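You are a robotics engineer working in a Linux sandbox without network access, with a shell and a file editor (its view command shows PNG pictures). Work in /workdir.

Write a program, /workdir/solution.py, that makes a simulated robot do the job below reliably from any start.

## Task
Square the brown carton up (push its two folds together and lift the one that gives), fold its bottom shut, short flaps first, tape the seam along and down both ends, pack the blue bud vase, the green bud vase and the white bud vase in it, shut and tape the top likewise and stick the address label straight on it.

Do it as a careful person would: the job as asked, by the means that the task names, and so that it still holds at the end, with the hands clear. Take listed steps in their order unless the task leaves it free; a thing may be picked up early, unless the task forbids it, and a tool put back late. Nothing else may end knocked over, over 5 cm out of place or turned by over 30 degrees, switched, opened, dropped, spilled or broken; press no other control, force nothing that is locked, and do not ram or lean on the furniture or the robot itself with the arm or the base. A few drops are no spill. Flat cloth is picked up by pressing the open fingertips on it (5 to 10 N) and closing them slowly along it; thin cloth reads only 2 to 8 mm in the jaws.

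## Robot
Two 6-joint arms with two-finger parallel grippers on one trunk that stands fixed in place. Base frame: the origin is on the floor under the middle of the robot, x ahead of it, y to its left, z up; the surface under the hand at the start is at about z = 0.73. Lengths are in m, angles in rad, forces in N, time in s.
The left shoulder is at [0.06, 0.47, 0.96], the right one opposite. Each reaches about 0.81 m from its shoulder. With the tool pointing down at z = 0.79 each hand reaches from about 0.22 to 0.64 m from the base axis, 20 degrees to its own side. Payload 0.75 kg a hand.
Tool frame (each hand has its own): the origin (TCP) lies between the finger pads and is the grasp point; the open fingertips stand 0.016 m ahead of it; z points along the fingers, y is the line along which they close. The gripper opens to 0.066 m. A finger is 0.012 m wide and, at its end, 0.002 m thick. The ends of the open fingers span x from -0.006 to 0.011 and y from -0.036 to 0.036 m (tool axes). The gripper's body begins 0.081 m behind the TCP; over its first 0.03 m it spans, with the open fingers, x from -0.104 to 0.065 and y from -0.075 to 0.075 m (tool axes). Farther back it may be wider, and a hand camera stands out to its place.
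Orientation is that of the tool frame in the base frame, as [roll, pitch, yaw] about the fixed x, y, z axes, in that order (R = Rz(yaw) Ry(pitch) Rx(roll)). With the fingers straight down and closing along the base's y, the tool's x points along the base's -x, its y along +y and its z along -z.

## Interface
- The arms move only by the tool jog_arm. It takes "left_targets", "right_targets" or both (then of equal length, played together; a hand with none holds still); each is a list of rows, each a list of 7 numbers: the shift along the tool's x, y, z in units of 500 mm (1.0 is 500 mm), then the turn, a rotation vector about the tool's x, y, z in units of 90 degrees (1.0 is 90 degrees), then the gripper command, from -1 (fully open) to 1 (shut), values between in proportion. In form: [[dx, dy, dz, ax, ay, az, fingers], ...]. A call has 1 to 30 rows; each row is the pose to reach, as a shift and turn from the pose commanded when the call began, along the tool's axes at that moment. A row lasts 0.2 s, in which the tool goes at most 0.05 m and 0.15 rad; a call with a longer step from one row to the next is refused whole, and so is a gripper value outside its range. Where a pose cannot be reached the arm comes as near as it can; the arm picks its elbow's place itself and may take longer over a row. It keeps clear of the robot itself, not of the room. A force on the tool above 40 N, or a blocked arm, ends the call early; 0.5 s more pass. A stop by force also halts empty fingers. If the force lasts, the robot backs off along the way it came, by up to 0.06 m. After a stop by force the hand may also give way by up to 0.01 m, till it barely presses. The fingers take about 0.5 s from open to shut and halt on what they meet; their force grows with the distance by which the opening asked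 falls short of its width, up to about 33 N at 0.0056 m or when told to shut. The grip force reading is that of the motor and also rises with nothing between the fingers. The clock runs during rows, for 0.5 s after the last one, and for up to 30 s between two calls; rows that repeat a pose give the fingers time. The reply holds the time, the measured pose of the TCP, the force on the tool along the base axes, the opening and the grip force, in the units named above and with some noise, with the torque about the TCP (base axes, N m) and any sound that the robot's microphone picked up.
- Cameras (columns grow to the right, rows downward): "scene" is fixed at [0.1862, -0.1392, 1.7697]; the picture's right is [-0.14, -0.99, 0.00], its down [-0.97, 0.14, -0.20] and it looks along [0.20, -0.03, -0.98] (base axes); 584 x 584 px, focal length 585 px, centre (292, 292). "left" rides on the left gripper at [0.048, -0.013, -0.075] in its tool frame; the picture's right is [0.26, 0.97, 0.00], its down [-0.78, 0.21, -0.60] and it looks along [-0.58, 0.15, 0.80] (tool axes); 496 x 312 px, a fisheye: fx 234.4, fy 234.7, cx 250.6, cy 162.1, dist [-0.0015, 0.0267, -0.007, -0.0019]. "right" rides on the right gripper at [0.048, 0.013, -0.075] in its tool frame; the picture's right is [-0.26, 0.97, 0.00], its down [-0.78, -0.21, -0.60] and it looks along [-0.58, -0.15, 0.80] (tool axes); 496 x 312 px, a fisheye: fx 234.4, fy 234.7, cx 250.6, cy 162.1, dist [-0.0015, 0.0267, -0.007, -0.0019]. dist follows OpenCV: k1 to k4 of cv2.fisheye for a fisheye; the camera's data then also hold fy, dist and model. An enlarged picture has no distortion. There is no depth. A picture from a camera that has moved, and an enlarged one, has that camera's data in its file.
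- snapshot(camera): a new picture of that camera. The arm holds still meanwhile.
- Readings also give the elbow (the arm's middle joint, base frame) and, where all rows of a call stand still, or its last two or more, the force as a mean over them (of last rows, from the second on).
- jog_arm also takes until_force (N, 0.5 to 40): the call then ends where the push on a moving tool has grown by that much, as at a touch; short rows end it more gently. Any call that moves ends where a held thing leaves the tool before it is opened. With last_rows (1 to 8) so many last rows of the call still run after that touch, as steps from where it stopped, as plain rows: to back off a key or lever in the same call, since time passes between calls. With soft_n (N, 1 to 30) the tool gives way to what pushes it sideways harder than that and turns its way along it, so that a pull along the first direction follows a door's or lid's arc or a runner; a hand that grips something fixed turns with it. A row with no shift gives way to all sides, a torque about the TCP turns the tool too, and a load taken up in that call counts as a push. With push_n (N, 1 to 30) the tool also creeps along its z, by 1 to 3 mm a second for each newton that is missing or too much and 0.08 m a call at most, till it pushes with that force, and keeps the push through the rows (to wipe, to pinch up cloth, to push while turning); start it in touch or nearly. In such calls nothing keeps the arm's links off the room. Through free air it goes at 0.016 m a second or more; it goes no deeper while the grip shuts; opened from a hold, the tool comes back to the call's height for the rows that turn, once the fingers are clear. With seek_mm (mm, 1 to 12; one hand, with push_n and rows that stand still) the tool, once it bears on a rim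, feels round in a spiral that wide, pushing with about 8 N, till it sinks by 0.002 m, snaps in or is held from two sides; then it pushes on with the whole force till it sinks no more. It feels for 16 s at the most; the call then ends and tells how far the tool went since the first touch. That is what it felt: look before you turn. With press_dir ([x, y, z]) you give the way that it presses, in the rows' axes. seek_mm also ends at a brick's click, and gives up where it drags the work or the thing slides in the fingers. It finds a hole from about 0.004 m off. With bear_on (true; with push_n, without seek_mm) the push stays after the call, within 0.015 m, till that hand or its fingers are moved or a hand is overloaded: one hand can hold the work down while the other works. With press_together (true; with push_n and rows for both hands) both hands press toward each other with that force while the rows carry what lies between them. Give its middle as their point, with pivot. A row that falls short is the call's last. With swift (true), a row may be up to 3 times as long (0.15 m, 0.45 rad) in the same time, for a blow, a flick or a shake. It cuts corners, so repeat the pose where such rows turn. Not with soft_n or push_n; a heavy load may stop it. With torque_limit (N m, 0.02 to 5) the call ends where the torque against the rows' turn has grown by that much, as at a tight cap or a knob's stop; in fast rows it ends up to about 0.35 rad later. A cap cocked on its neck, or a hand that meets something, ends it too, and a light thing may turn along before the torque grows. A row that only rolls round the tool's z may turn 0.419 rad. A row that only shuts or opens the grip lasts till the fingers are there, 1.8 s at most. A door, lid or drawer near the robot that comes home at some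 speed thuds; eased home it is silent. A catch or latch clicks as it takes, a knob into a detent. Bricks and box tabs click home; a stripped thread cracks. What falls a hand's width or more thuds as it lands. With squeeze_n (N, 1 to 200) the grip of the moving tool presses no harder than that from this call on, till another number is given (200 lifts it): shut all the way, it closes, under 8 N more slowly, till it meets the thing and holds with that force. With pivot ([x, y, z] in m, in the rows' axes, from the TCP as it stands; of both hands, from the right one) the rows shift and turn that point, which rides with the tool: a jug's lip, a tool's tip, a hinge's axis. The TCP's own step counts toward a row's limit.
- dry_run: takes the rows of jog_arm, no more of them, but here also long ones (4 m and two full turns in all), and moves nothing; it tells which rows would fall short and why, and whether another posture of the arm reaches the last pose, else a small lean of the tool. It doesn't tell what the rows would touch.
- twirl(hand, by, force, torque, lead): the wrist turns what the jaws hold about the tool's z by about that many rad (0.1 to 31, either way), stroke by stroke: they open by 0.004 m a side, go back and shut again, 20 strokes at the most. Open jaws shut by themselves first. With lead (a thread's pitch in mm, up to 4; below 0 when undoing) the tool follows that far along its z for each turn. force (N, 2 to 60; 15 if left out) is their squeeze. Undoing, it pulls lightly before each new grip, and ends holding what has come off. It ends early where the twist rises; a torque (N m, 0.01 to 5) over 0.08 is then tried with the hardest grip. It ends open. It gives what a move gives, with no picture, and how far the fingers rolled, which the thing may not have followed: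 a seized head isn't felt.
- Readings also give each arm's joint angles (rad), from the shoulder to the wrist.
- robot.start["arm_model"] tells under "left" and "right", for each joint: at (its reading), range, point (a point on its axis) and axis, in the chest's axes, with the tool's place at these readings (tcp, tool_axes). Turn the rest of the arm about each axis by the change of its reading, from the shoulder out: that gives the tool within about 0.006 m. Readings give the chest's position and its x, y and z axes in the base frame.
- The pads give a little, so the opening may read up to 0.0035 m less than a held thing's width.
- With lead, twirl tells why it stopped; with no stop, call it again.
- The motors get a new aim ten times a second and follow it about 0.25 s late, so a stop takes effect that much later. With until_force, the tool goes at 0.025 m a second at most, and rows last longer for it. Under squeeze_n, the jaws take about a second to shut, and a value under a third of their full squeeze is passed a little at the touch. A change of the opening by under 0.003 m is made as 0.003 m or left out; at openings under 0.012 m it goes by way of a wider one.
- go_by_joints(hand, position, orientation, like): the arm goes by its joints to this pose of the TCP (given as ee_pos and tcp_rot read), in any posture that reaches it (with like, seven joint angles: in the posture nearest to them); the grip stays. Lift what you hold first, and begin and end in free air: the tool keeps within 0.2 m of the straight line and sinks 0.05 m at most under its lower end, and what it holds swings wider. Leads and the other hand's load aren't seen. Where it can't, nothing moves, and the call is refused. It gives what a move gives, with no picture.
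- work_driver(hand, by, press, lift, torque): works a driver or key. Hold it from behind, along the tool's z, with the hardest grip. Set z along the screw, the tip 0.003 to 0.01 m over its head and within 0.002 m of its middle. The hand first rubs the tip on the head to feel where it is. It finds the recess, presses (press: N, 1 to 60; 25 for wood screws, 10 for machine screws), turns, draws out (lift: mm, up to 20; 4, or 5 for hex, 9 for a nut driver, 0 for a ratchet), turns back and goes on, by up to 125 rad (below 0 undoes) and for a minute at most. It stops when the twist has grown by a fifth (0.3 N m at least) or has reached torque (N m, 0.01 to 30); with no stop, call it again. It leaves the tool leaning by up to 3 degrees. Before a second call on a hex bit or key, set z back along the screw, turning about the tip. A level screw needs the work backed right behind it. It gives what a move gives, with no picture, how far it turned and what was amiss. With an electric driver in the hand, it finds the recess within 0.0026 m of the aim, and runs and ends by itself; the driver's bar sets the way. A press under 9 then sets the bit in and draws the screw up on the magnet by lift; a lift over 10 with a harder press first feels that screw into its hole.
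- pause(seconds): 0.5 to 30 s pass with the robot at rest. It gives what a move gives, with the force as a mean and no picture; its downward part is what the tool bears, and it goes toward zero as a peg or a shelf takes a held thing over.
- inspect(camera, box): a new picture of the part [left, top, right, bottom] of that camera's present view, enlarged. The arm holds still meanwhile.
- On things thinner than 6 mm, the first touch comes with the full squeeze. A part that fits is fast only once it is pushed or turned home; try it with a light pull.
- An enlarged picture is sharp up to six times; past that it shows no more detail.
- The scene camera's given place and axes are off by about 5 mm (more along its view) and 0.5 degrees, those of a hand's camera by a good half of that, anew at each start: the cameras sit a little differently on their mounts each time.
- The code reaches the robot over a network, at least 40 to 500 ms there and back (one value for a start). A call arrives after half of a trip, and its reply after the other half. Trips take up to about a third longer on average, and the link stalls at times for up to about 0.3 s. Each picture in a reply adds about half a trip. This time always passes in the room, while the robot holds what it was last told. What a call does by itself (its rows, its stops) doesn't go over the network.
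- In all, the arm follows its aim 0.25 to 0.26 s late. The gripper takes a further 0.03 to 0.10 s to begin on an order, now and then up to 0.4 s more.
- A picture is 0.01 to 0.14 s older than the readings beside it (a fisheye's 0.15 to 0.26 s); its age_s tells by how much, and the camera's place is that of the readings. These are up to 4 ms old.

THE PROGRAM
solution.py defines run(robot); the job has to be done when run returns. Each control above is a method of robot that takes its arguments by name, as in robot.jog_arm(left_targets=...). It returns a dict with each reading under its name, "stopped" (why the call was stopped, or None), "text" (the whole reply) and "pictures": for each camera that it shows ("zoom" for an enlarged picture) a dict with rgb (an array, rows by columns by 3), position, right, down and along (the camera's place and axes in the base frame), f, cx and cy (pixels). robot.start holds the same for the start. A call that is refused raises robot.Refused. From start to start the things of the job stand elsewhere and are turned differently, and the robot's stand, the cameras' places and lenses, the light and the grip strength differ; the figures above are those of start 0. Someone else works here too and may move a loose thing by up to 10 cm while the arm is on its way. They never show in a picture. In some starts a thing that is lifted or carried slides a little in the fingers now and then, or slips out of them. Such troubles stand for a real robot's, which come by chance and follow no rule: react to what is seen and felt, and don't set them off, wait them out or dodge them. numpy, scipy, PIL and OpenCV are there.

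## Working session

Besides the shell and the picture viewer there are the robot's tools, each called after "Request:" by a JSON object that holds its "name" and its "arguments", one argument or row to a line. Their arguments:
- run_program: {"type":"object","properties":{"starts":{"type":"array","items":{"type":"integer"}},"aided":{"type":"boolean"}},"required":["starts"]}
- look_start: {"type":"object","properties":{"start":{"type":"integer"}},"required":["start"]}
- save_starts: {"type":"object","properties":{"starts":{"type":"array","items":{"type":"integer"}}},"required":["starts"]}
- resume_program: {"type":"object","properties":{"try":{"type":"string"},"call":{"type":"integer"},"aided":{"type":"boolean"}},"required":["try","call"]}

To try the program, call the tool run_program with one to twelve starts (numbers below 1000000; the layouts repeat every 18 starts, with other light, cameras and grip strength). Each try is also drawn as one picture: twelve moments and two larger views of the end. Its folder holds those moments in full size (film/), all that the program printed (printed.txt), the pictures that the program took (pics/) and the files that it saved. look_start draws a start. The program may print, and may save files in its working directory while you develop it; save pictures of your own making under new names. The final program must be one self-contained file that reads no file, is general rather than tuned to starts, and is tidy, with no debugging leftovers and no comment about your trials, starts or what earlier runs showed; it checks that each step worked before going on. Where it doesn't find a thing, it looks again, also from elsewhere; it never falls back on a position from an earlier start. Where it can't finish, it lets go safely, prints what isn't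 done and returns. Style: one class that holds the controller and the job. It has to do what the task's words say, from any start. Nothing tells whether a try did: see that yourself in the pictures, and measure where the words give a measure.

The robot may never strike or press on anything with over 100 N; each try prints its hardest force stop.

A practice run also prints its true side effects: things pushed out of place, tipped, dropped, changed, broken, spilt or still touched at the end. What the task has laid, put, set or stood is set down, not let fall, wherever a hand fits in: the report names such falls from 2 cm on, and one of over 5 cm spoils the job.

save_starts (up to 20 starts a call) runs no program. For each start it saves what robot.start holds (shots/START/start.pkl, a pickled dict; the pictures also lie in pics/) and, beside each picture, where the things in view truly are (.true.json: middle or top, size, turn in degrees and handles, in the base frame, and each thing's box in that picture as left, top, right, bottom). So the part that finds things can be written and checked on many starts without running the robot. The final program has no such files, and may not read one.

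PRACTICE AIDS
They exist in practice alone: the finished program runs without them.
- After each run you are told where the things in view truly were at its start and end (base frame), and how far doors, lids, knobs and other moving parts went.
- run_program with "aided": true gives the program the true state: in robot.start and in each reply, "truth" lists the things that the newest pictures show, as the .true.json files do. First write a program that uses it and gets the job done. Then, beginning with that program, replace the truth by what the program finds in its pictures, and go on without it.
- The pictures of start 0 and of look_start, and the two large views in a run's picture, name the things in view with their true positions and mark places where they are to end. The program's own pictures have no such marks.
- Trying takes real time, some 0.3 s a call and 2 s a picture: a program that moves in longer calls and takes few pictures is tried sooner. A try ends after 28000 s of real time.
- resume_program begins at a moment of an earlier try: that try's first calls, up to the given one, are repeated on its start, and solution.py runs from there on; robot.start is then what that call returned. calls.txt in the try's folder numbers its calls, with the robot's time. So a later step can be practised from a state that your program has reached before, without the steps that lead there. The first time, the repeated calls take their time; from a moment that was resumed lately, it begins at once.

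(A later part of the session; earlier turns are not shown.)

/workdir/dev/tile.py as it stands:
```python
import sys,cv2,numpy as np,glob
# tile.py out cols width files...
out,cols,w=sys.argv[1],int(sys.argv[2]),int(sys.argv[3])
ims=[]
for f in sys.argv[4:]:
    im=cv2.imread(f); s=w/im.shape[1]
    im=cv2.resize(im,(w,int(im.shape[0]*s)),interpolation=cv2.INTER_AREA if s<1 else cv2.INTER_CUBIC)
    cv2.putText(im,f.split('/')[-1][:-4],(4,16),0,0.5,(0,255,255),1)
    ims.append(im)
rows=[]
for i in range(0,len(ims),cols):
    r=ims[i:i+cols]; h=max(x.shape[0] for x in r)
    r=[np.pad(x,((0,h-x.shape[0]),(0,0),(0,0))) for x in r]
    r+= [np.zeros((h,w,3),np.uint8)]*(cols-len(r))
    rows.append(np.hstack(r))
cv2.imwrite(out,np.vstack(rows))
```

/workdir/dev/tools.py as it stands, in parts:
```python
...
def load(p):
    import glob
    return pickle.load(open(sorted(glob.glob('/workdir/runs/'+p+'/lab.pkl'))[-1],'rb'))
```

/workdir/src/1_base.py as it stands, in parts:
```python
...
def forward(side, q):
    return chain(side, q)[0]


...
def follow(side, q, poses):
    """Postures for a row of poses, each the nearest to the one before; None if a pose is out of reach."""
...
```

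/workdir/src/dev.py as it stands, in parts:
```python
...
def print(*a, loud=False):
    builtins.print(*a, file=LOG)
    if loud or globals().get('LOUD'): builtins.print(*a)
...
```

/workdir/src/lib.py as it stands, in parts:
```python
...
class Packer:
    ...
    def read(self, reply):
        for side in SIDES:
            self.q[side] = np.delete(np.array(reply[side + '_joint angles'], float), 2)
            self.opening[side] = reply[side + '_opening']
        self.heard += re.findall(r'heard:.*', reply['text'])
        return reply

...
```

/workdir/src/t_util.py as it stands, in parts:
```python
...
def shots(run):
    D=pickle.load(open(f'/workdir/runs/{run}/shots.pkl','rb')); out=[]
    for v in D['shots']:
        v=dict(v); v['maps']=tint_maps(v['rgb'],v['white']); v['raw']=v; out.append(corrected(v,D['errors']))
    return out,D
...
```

```bash
cd /workdir; grep -E "gun \[|slip|tape \[|TROUBLE|>>" runs/093_start3009/log.txt | cut -c1-150 | head -75 | awk 'NR>1' | grep -v "\[\]$" ; sed -n 195,215p runs/093_start3009/calls.txt | cut -c1-200; ls runs/093_start3009/pics | grep png | tr '\n' ' '
```

```text
   slip [ 4.539 -1.307 -0.282] [-0.177 -9.491  0.05 ] 0.975609756097561
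   slip [ 0.952 -0.013  1.956] [-0.07   0.505  0.119] 0.926829268292683
   gun [ -0.116  -0.029 108.      6.      3.   ] [-0.113  0.    -0.033] ['heard: rip']
   slip [-0.029  0.523 -0.168] [ 0.106  1.098 -0.116] 0.9285714285714286
   gun [-0.09   0.013 85.     0.     6.   ] [-0.087  0.     0.011] ['heard: rip']
   gun [-0.05   0.012 85.     0.     6.   ] [-0.046 -0.     0.012] ['heard: rip']
   gun [-0.01   0.013 85.     0.     6.   ] [-0.007  0.     0.012] ['heard: rip']
   slip [0.059 0.073 0.093] [-0.072 -0.096  0.073] 0.9285714285714286
   gun [ 0.022  0.012 82.     0.     6.   ] [0.026 0.001 0.012] ['heard: rip']
   gun [ 0.054  0.012 70.     0.     6.   ] [0.056 0.    0.012] ['heard: rip']
   gun [ 0.083  0.013 59.     0.     6.   ] [0.08  0.    0.013] ['heard: rip, rip']
   slip [-0.378  0.187 -0.245] [ 0.046 -0.759 -0.055] 0.975609756097561
   gun [ 0.116 -0.011 32.    -8.     3.   ] [ 0.105  0.005 -0.012] ['heard: rip']
   >> 489 ['heard: snap']
   gun [ 0.19   0.036 45.   ] [0.186 0.    0.038] ['heard: snap']
   slip [ 4.963 -0.232  2.377] [-0.211 -5.26   0.369] 0.6923076923076923
   tape [np.True_, False, True]
TROUBLE 5 call 520 <run_path>.Trouble: the tape does not cover the seam and both ends
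   slip [ 5.383 -1.016 -0.058] [-0.151 -9.021  0.05 ] 0.975609756097561
   slip [ 0.051 -0.297  0.801] [-0.102  0.757  0.135] 0.9047619047619048
   gun [ -0.116  -0.029 108.      6.      3.   ] [-0.111 -0.    -0.03 ] ['heard: rip']
   gun [ -0.116  -0.008 108.      6.      3.   ] [-0.112  0.001 -0.01 ] ['heard: rip']
   slip [0.609 0.58  0.895] [ 0.101  0.533 -0.096] 0.9047619047619048
   >> 579 ['heard: snap, rip']
   gun [-0.05   0.013 85.     0.     6.   ] [-0.046  0.     0.012] ['heard: snap, rip']
TROUBLE 5 call 579 <run_path>.Trouble: the tape has torn
   >> 583 ['heard: snap']
   slip [ 6.772 -1.035  1.3  ] [-0.181 -8.928  0.106] 1.0
   slip [ 0.476 -0.219  0.579] [-0.069  0.807  0.1  ] 0.925
   gun [ -0.116  -0.029 108.      6.      3.   ] [-0.112 -0.    -0.031] ['heard: rip']
   slip [0.646 0.072 1.009] [ 0.062  0.594 -0.064] 0.925
   gun [-0.09   0.013 85.     0.     6.   ] [-0.087 -0.002  0.013] ['heard: rip']
   gun [-0.05   0.013 85.     0.     6.   ] [-0.049  0.001  0.012] ['heard: rip']
   gun [-0.01   0.013 85.     0.     6.   ] [-0.009 -0.001  0.013] ['heard: rip']
   slip [0.283 0.327 0.86 ] [-0.016 -0.11   0.034] 0.9512195121951219
   gun [ 0.022  0.012 82.     2.     3.   ] [ 0.025 -0.001  0.012] ['heard: rip']
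   gun [ 0.054  0.012 70.     0.     6.   ] [0.052 0.002 0.013] ['heard: rip']
   gun [ 0.083  0.013 59.     0.     6.   ] [0.082 0.    0.013] ['heard: rip']
   slip [ 0.21  -0.218  0.002] [ 0.075 -0.369 -0.155] 1.0
   gun [  0.116  -0.011  32.    -11.      3.   ] [ 0.101  0.004 -0.009] ['heard: rip']
   >> 671 ['heard: snap']
   gun [ 0.19   0.036 45.   ] [0.19  0.001 0.037] ['heard: snap']
   slip [8.199 0.277 4.748] [-0.264 -7.918  0.417] 0.5897435897435898
   >> 684 ['stopped in row 1 (right hand): the force on the tool passed its limit at 40 N (the readings are from after the stop); the commanded pose i
195 283.7 s go_by_joints
196 286.2 s go_by_joints
197 287.4 s pause
198 287.5 s snapshot
199 290.4 s go_by_joints
200 290.5 s snapshot
201 290.9 s inspect
202 298.9 s go_by_joints
203 300.5 s jog_arm
204 301.8 s jog_arm
205 304.6 s jog_arm
206 307.7 s jog_arm
207 309.6 s go_by_joints
208 309.8 s inspect
209 311.5 s go_by_joints
210 312.6 s pause
211 312.8 s snapshot
212 315.0 s go_by_joints
213 317.8 s go_by_joints
214 319.1 s jog_arm
215 319.2 s inspect
000_left.png 000_right.png 000_scene.png 004_scene.png 005_zoom.png 008_left.png 012_left.png 017_left.png 024_left.png 030_left.png 033_left.png 038_right.png 042_right.png 045_right.png 053_right.png 057_right.png 061_right.png 063_scene.png 064_zoom.png 065_zoom.png 069_left.png 070_zoom.png 073_left.png 076_zoom.png 079_right.png 080_zoom.png 091_zoom.png 095_left.png 100_zoom.png 110_scene.png 111_zoom.png 114_left.png 119_left.png 122_left.png 127_right.png 130_right.png 135_right.png 137_scene.png 138_zoom.png 141_zoom.png 149_scene.png 150_zoom.png 153_left.png 157_left.png 161_left.png 165_right.png 169_right.png 173_right.png 175_scene.png 176_zoom.png 182_zoom.png 195_zoom.png 203_scene.png 204_zoom.png 208_left.png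 212_left.png 217_left.png 221_right.png 224_right.png 229_right.png 231_scene.png 232_zoom.png 240_zoom.png 243_left.png 247_zoom.png 255_scene.png 256_zoom.png 259_left.png 263_left.png 267_left.png 272_right.png 275_right.png 281_right.png 285_scene.png 286_zoom.png 291_zoom.png 312_right.png 316_right.png 318_zoom.png 319_zoom.png 331_zoom.png 335_left.png 341_right.png 343_zoom.png 347_zoom.png 350_left.png 354_right.png 363_zoom.png 370_zoom.png 374_zoom.png 378_left.png 384_right.png 393_zoom.png 409_zoom.png 421_zoom.png 425_left.png 430_right.png 432_zoom.png 436_zoom.png 439_left.png 443_right.png 452_zoom.png 460_zoom.png 464_left.png 470_right.png 477_zoom.png 486_zoom.png 491_right.png 497_right.png 502_right.png 507_right.png 515_right.png 523_right.png 534_right.png 543_right.png 557_zoom.png 562_left.png 565_left.png 570_right.png 572_zoom.png 577_zoom.png 580_left.png 584_right.png 591_zoom.png 601_zoom.png 605_right.png 611_right.png 616_right.png 621_right.png 629_right.png 633_zoom.png 648_zoom.png 653_left.png 658_right.png 665_zoom.png 674_zoom.png 678_right.png 684_right.png 690_right.png 695_right.png 702_right.png 710_right.png 722_right.png 731_right.png 748_zoom.png 753_left.png 756_left.png 761_right.png 763_zoom.png 766_zoom.png 
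```

```bash
cd /workdir/runs/093_start3009/pics; python3 /workdir/dev/tile.py /workdir/view/a.png 3 440 562_left.png 565_left.png 570_right.png 753_left.png 756_left.png 557_zoom.png; sed -n 176,194p ../calls.txt | tr '\n' ';'
```

```text
176 256.1 s jog_arm;177 258.1 s go_by_joints;178 259.3 s pause;179 259.5 s snapshot;180 261.5 s go_by_joints;181 263.4 s go_by_joints;182 264.6 s pause;183 264.8 s snapshot;184 267.6 s go_by_joints;185 270.2 s go_by_joints;186 271.4 s pause;187 271.6 s snapshot;188 274.1 s go_by_joints;189 275.5 s go_by_joints;190 276.7 s pause;191 276.8 s snapshot;192 279.8 s go_by_joints;193 280.9 s pause;194 281.1 s snapshot;
```

View /workdir/view/a.png

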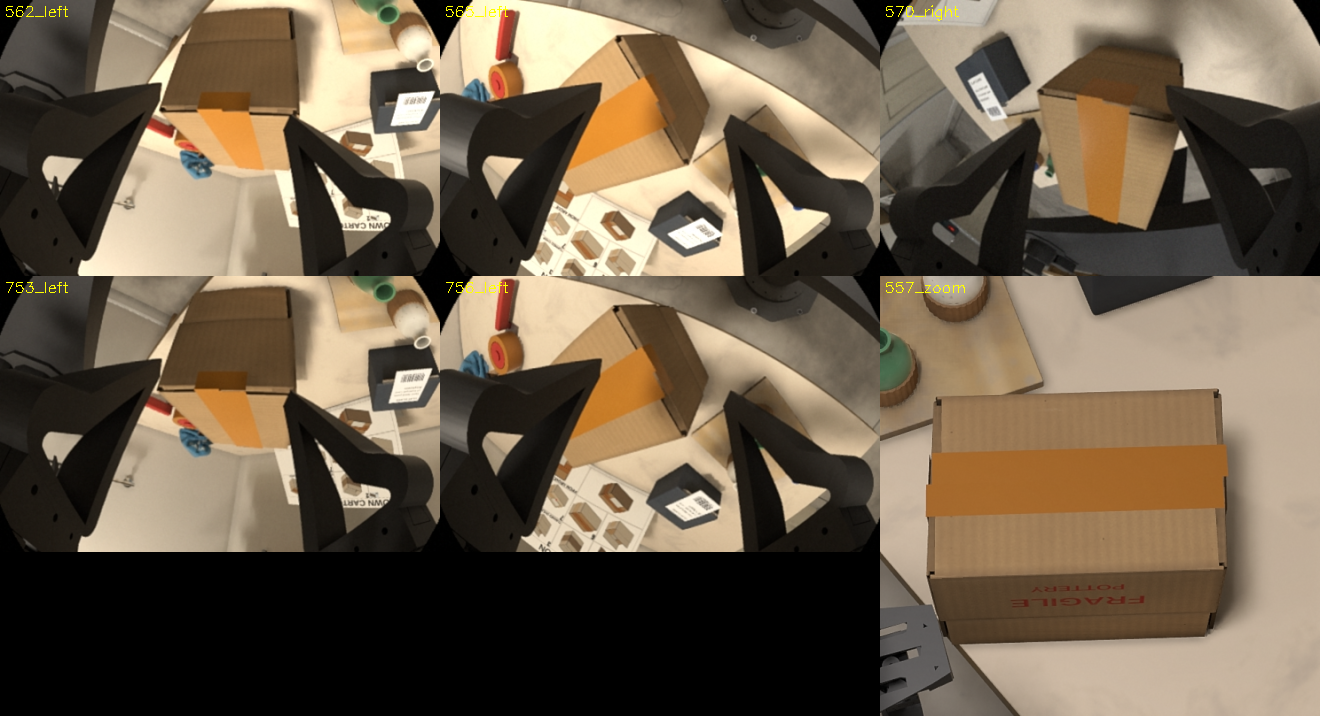

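```bash
cd /workdir; for r in 3006 3007 3009 3010 3011; do echo $r; grep -E "gun \[ ?0.1(16|24|1)|aside|tape \[" runs/093_start$r/log.txt | cut -c1-130 | head -14; done; cd runs; python3 - <<'E'
import re,glob
for r in ('3006','3007','3010'):
    fs=sorted(glob.glob(f'093_start{r}/pics/*png'))
    L=open(f'093_start{r}/log.txt').read()
    print(r,re.findall(r'MARK (m\d+) call (\d+)',L))
E
```

```text
3006
  aside l [ 0.385 -0.168  0.899] e[1 2 2] F[ 10 -13  20] r [ 0.407 -0.222  1.077] e[-3  2 -1] F[ 3  2 -4]
   gun [ 0.116 -0.011 32.    -8.     3.   ] [ 0.112  0.003 -0.014] ['heard: rip']
   tape [np.True_, True, True]
  aside l [ 0.39  -0.161  0.834] e[-1  0  1] F[  7 -10  18] r [ 0.412 -0.214  1.016] e[-2  1 -1] F[ 6  0 -2]
   gun [ 0.116 -0.011 32.    -8.     3.   ] [ 0.111  0.004 -0.013] ['heard: rip']
   tape [np.True_, True, True]
3007
  aside l [ 0.394 -0.13   0.898] e[2 2 1] F[  8 -10  19] r [ 0.417 -0.182  1.082] e[-3  2  0] F[ 6  2 -4]
   gun [ 0.116 -0.011 32.    -8.     3.   ] [ 0.111  0.006 -0.016] ['heard: rip']
   tape [np.True_, True, True]
  aside l [ 0.397 -0.123  0.833] e[1 1 1] F[  8 -11  17] r [ 0.417 -0.175  1.021] e[-4  2 -1] F[ 7  5 -2]
   gun [ 0.116 -0.011 32.    -8.     3.   ] [ 0.108  0.006 -0.012] ['heard: rip']
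   tape [np.True_, True, True]
3009
  aside l [ 0.418 -0.133  0.9  ] e[-1 -1  3] F[ 11 -14  20] r [ 0.441 -0.183  1.082] e[-4  3 -1] F[ 5  2 -5]
   gun [ 0.116 -0.011 32.    -8.     3.   ] [ 0.105  0.005 -0.012] ['heard: rip']
   tape [np.True_, False, True]
  aside l [ 0.419 -0.134  0.9  ] e[0 0 3] F[ 5 -8 20] r [ 0.441 -0.185  1.087] e[-3  2  1] F[ 2  0 -8]
   gun [ 0.116 -0.011 32.    -8.     3.   ] [ 0.106  0.002 -0.01 ] []
   tape [np.True_, False, True]
3010
  aside l [ 0.386 -0.165  0.899] e[-1  1  2] F[ 4 -8 19] r [ 0.413 -0.217  1.082] e[-2  0  0] F[ 5  2 -4]
   gun [ 0.116 -0.011 32.    -8.     3.   ] [ 0.109  0.002 -0.012] ['heard: rip']
   tape [np.True_, True, True]
  aside l [ 0.389 -0.161  0.834] e[-2  0  1] F[-1  2 19] r [ 0.411 -0.214  1.018] e[-3  2 -1] F[ 7  3 -5]
   gun [ 0.116 -0.011 32.    -8.     3.   ] [ 0.11   0.002 -0.011] ['heard: rip']
   tape [np.True_, True, True]
3011
  aside l [ 0.395 -0.125  0.899] e[-1  1  2] F[ 2 -1 18] r [ 0.42  -0.177  1.08 ] e[-3  2  0] F[ 5  2 -1]
   gun [ 0.116 -0.011 32.    -8.     3.   ] [ 0.107  0.002 -0.013] ['heard: rip']
3006 [('m0', '1'), ('m1', '70'), ('m2', '139'), ('m3', '161'), ('m4', '187'), ('m5', '244'), ('m6', '373'), ('m7', '433'), ('m8', '459'), ('m9', '501'), ('m10', '541'), ('m11', '580'), ('m12', '636'), ('m13', '741')]
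3007 [('m0', '1'), ('m1', '70'), ('m2', '190'), ('m3', '212'), ('m4', '238'), ('m5', '295'), ('m6', '422'), ('m7', '481'), ('m8', '506'), ('m9', '567'), ('m10', '608'), ('m11', '664'), ('m12', '721'), ('m13', '824')]
3010 [('m0', '1'), ('m1', '67'), ('m2', '148'), ('m3', '170'), ('m4', '196'), ('m5', '253'), ('m6', '383'), ('m7', '442'), ('m8', '468'), ('m9', '510'), ('m10', '551'), ('m11', '591'), ('m12', '647'), ('m13', '751')]
```

```bash
cd /workdir; grep -E "^   gun \[|>> 4" runs/093_start3009/log.txt | sed -n '/0.083/,/0.19/p' | head -14 | cut -c1-110;  grep -E "^   gun \[" runs/093_start3006/log.txt | sed -n '/0.083/,/0.19/p' | head -9 | cut -c1-110; python3 - <<'E'
import cv2,numpy as np,glob
im=cv2.imread('/workdir/start0/pics/000_scene.png'); print(im.shape)
E
ls /workdir/view | head -50 | tr '\n' ' '
```

```text
   gun [ 0.083  0.013 59.     0.     6.   ] [0.08  0.    0.013] ['heard: rip, rip']
   gun [ 0.083  0.014 59.     2.     3.   ] [0.081 0.002 0.013] []
   gun [ 0.123 -0.011 32.   ] [ 0.122  0.    -0.008] []
   gun [ 0.116 -0.011 32.    -8.     3.   ] [ 0.105  0.005 -0.012] ['heard: rip']
   gun [  0.116  -0.034  30.    -10.      4.   ] [ 0.103  0.012 -0.039] []
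   >> 489 ['heard: snap']
   gun [ 0.19   0.036 45.   ] [0.186 0.    0.038] ['heard: snap']
   gun [ 0.083  0.013 59.     0.     6.   ] [0.082 0.    0.013] ['heard: rip']
   gun [ 0.083  0.014 59.     2.     3.   ] [0.084 0.001 0.013] []
   gun [ 0.123 -0.011 32.   ] [ 0.121  0.    -0.007] []
   gun [ 0.116 -0.011 32.    -8.     3.   ] [ 0.106  0.002 -0.01 ] []
   gun [  0.116  -0.011  32.    -11.      3.   ] [ 0.101  0.004 -0.009] ['heard: rip']
   gun [  0.116  -0.034  30.    -13.      4.   ] [ 0.097  0.011 -0.034] []
   gun [ 0.19   0.036 45.   ] [0.19  0.001 0.037] ['heard: snap']
   gun [ 0.083  0.013 59.     0.     6.   ] [ 0.082 -0.     0.013] ['heard: rip']
   gun [ 0.083  0.014 59.     2.     3.   ] [0.085 0.    0.013] []
   gun [ 0.123 -0.011 32.   ] [ 0.122  0.    -0.008] []
   gun [ 0.116 -0.011 32.    -8.     3.   ] [ 0.112  0.003 -0.014] ['heard: rip']
   gun [  0.116  -0.034  30.    -10.      4.   ] [ 0.108  0.008 -0.038] []
   gun [ 0.19   0.036 45.   ] [ 0.188 -0.001  0.041] ['heard: snap']
   gun [ 0.083  0.013 59.     0.     6.   ] [0.081 0.001 0.012] ['heard: rip']
   gun [ 0.083  0.013 59.     2.     3.   ] [ 0.083 -0.001  0.013] []
   gun [ 0.123 -0.011 32.   ] [ 0.121  0.    -0.009] ['heard: rip']
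(584, 584, 3)
a.png b.png m0.png m1.png m2.png 
```

```bash
cd /workdir; grep -n -B3 -A12 "touch \[-0.103 -0. " runs/093_start3009/log.txt | head -8 | cut -c1-200; sed -n 138,168p runs/093_start3009/calls.txt | tr '\n' ';'; cat > src/t25.py <<'E'
from t_util import *
D=pickle.load(open('/workdir/runs/093_start3009/shots.pkl','rb'))
n=0
for s,how,q,o,F,tag,m in D['log']:
    if tag.startswith('squar'):
        n+=1
        if 62<n<92:
            aim,sense,push,sent=o; qs=follow(s,aim,[sent])[0]
            print(n,s[0],how,forward(s,q)[:3,3],(1000*(q-aim)).round().astype(int),(1000*(qs-aim)).round().astype(int),sense.round(1)[:3],F[:3].round())
E
cd src; python3 t25.py
```

```text
5-STEP 1 squaring the carton
6-   dragged [ 473.736 -321.301 -108.781] [ 364. -306.  -75.] [-2.118  1.36   1.248] 0.010061770850831356
7-   dragged [ 361.882 -304.64   -73.752] [ 364. -306.  -75.] [-1.204  0.655  0.348] 0.010061770850831356
8:   touch [-0.103 -0.     0.015] [0.229 0.001 0.021]
9-   36 [-0.099 -0.001  0.017] [ 0.184 -0.008  0.087] 0.2903558998066827
10-Trouble with squaring the carton: the fold did not give.
11-TROUBLE 1 call 166 <run_path>.Trouble: the fold did not give
12-Traceback (most recent call last):
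138 195.3 s go_by_joints;139 196.5 s pause;140 196.7 s snapshot;141 199.6 s go_by_joints;142 200.8 s pause;143 200.9 s snapshot;144 203.5 s go_by_joints;145 206.0 s go_by_joints;146 207.2 s pause;147 207.3 s snapshot;148 210.2 s go_by_joints;149 210.4 s snapshot;150 210.8 s inspect;151 216.5 s jog_arm;152 218.7 s go_by_joints;153 221.0 s go_by_joints;154 222.7 s jog_arm;155 222.8 s inspect;156 224.1 s jog_arm;157 225.0 s jog_arm;158 227.0 s jog_arm;159 228.4 s jog_arm;160 229.9 s jog_arm;161 231.2 s jog_arm;162 232.3 s jog_arm;163 236.4 s jog_arm;164 240.5 s jog_arm;165 241.6 s jog_arm;166 243.1 s jog_arm;167 243.3 s inspect;168 245.5 s jog_arm;63 r jog [ 0.393 -0.421  0.789] [ 23 -36   7  13  33  32] [ 24 -32   5  34   3   4] [ 1. -1.  1.] [11. -0. -8.]
64 l jog [ 0.303 -0.141  0.772] [  2 -25  -3  -4  23   6] [  4   4 -15   3 -15  -1] [ 1.  1. -1.] [-6. 10.  4.]
65 r jog [ 0.376 -0.394  0.855] [ 28 -20   5  24  60  23] [ 32 -26   5  35  19   4] [ 1.  -1.   0.3] [-0. -1. -9.]
66 l jog [ 0.303 -0.141  0.771] [  2 -23  -5  -4  23   6] [  4   4 -15   3 -15  -1] [ 1.  1. -1.] [-3.  8.  4.]
67 r jog [ 0.388 -0.42   0.787] [ 21 -29  11  17  47  20] [19 10  3 34  3 -6] [-1.   1.   0.4] [-2.  0.  6.]
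68 l jog [ 0.3   -0.13   0.775] [  2 -31   3 -10  22   9] [ -2 -47   8   9 -16  -8] [-0.5 -1.   1. ] [  8. -21.  -6.]
69 r jog [ 0.393 -0.444  0.787] [  1 -32  12  -6  36  14] [-2  7 -7  4  1 -6] [-1.  1. -1.] [-10.   1.   2.]
70 l jog [ 0.303 -0.13   0.872] [  0 -18 -26  -4  45  -1] [ -2 -46 -12   2  -4  -1] [-0.5 -1.  -1. ] [-2.  4. -7.]
71 r jog [ 0.398 -0.445  0.878] [  0 -24 -12  -3  40  20] [ -2 -33  -9   5   0   4] [-1. -1. -1.] [ 0.  0. -9.]
```

```bash
cd /workdir; ls; ls src src/x; wc -l src/*.py
```

```text
__pycache__
dev
pics
runs
shots
solution.py
src
src_bak1
src_bak2
start0
view
src:
1_base.py
2_models.py
3_vision.py
4_calibration.py
5_moves.py
6_control.py
7_find.py
8_stages.py
9_job.py
dev.py
ed.py
lib.py
main.py
mk.sh
sites.pkl
t1.py
t10.py
t11.py
t12.py
t13.py
t14.py
t15.py
t16.py
t17.py
t18.py
t19.py
t2.py
t20.py
t21.py
t22.py
t23.py
t24.py
t25.py
t3.py
t4.py
t5.py
t6.py
t7.py
t8.py
t9.py
t_util.py
x

src/x:
all.py
flaps.py
label.py
open.py
pack.py
square.py
survey.py
tape.py
top.py
turn1.py
   277 src/1_base.py
   127 src/2_models.py
   200 src/3_vision.py
    45 src/4_calibration.py
   337 src/5_moves.py
   265 src/6_control.py
   147 src/7_find.py
   493 src/8_stages.py
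   116 src/9_job.py
   137 src/dev.py
     4 src/ed.py
  2007 src/lib.py
     3 src/main.py
     9 src/t1.py
     6 src/t10.py
    14 src/t11.py
    11 src/t12.py
    20 src/t13.py
    31 src/t14.py
    13 src/t15.py
    23 src/t16.py
    10 src/t17.py
     7 src/t18.py
    13 src/t19.py
    14 src/t2.py
    17 src/t20.py
    37 src/t21.py
    28 src/t22.py
    17 src/t23.py
    16 src/t24.py
     9 src/t25.py
    15 src/t3.py
    15 src/t4.py
    19 src/t5.py
    13 src/t6.py
     5 src/t7.py
    29 src/t8.py
     7 src/t9.py
    30 src/t_util.py
  4586 total
```

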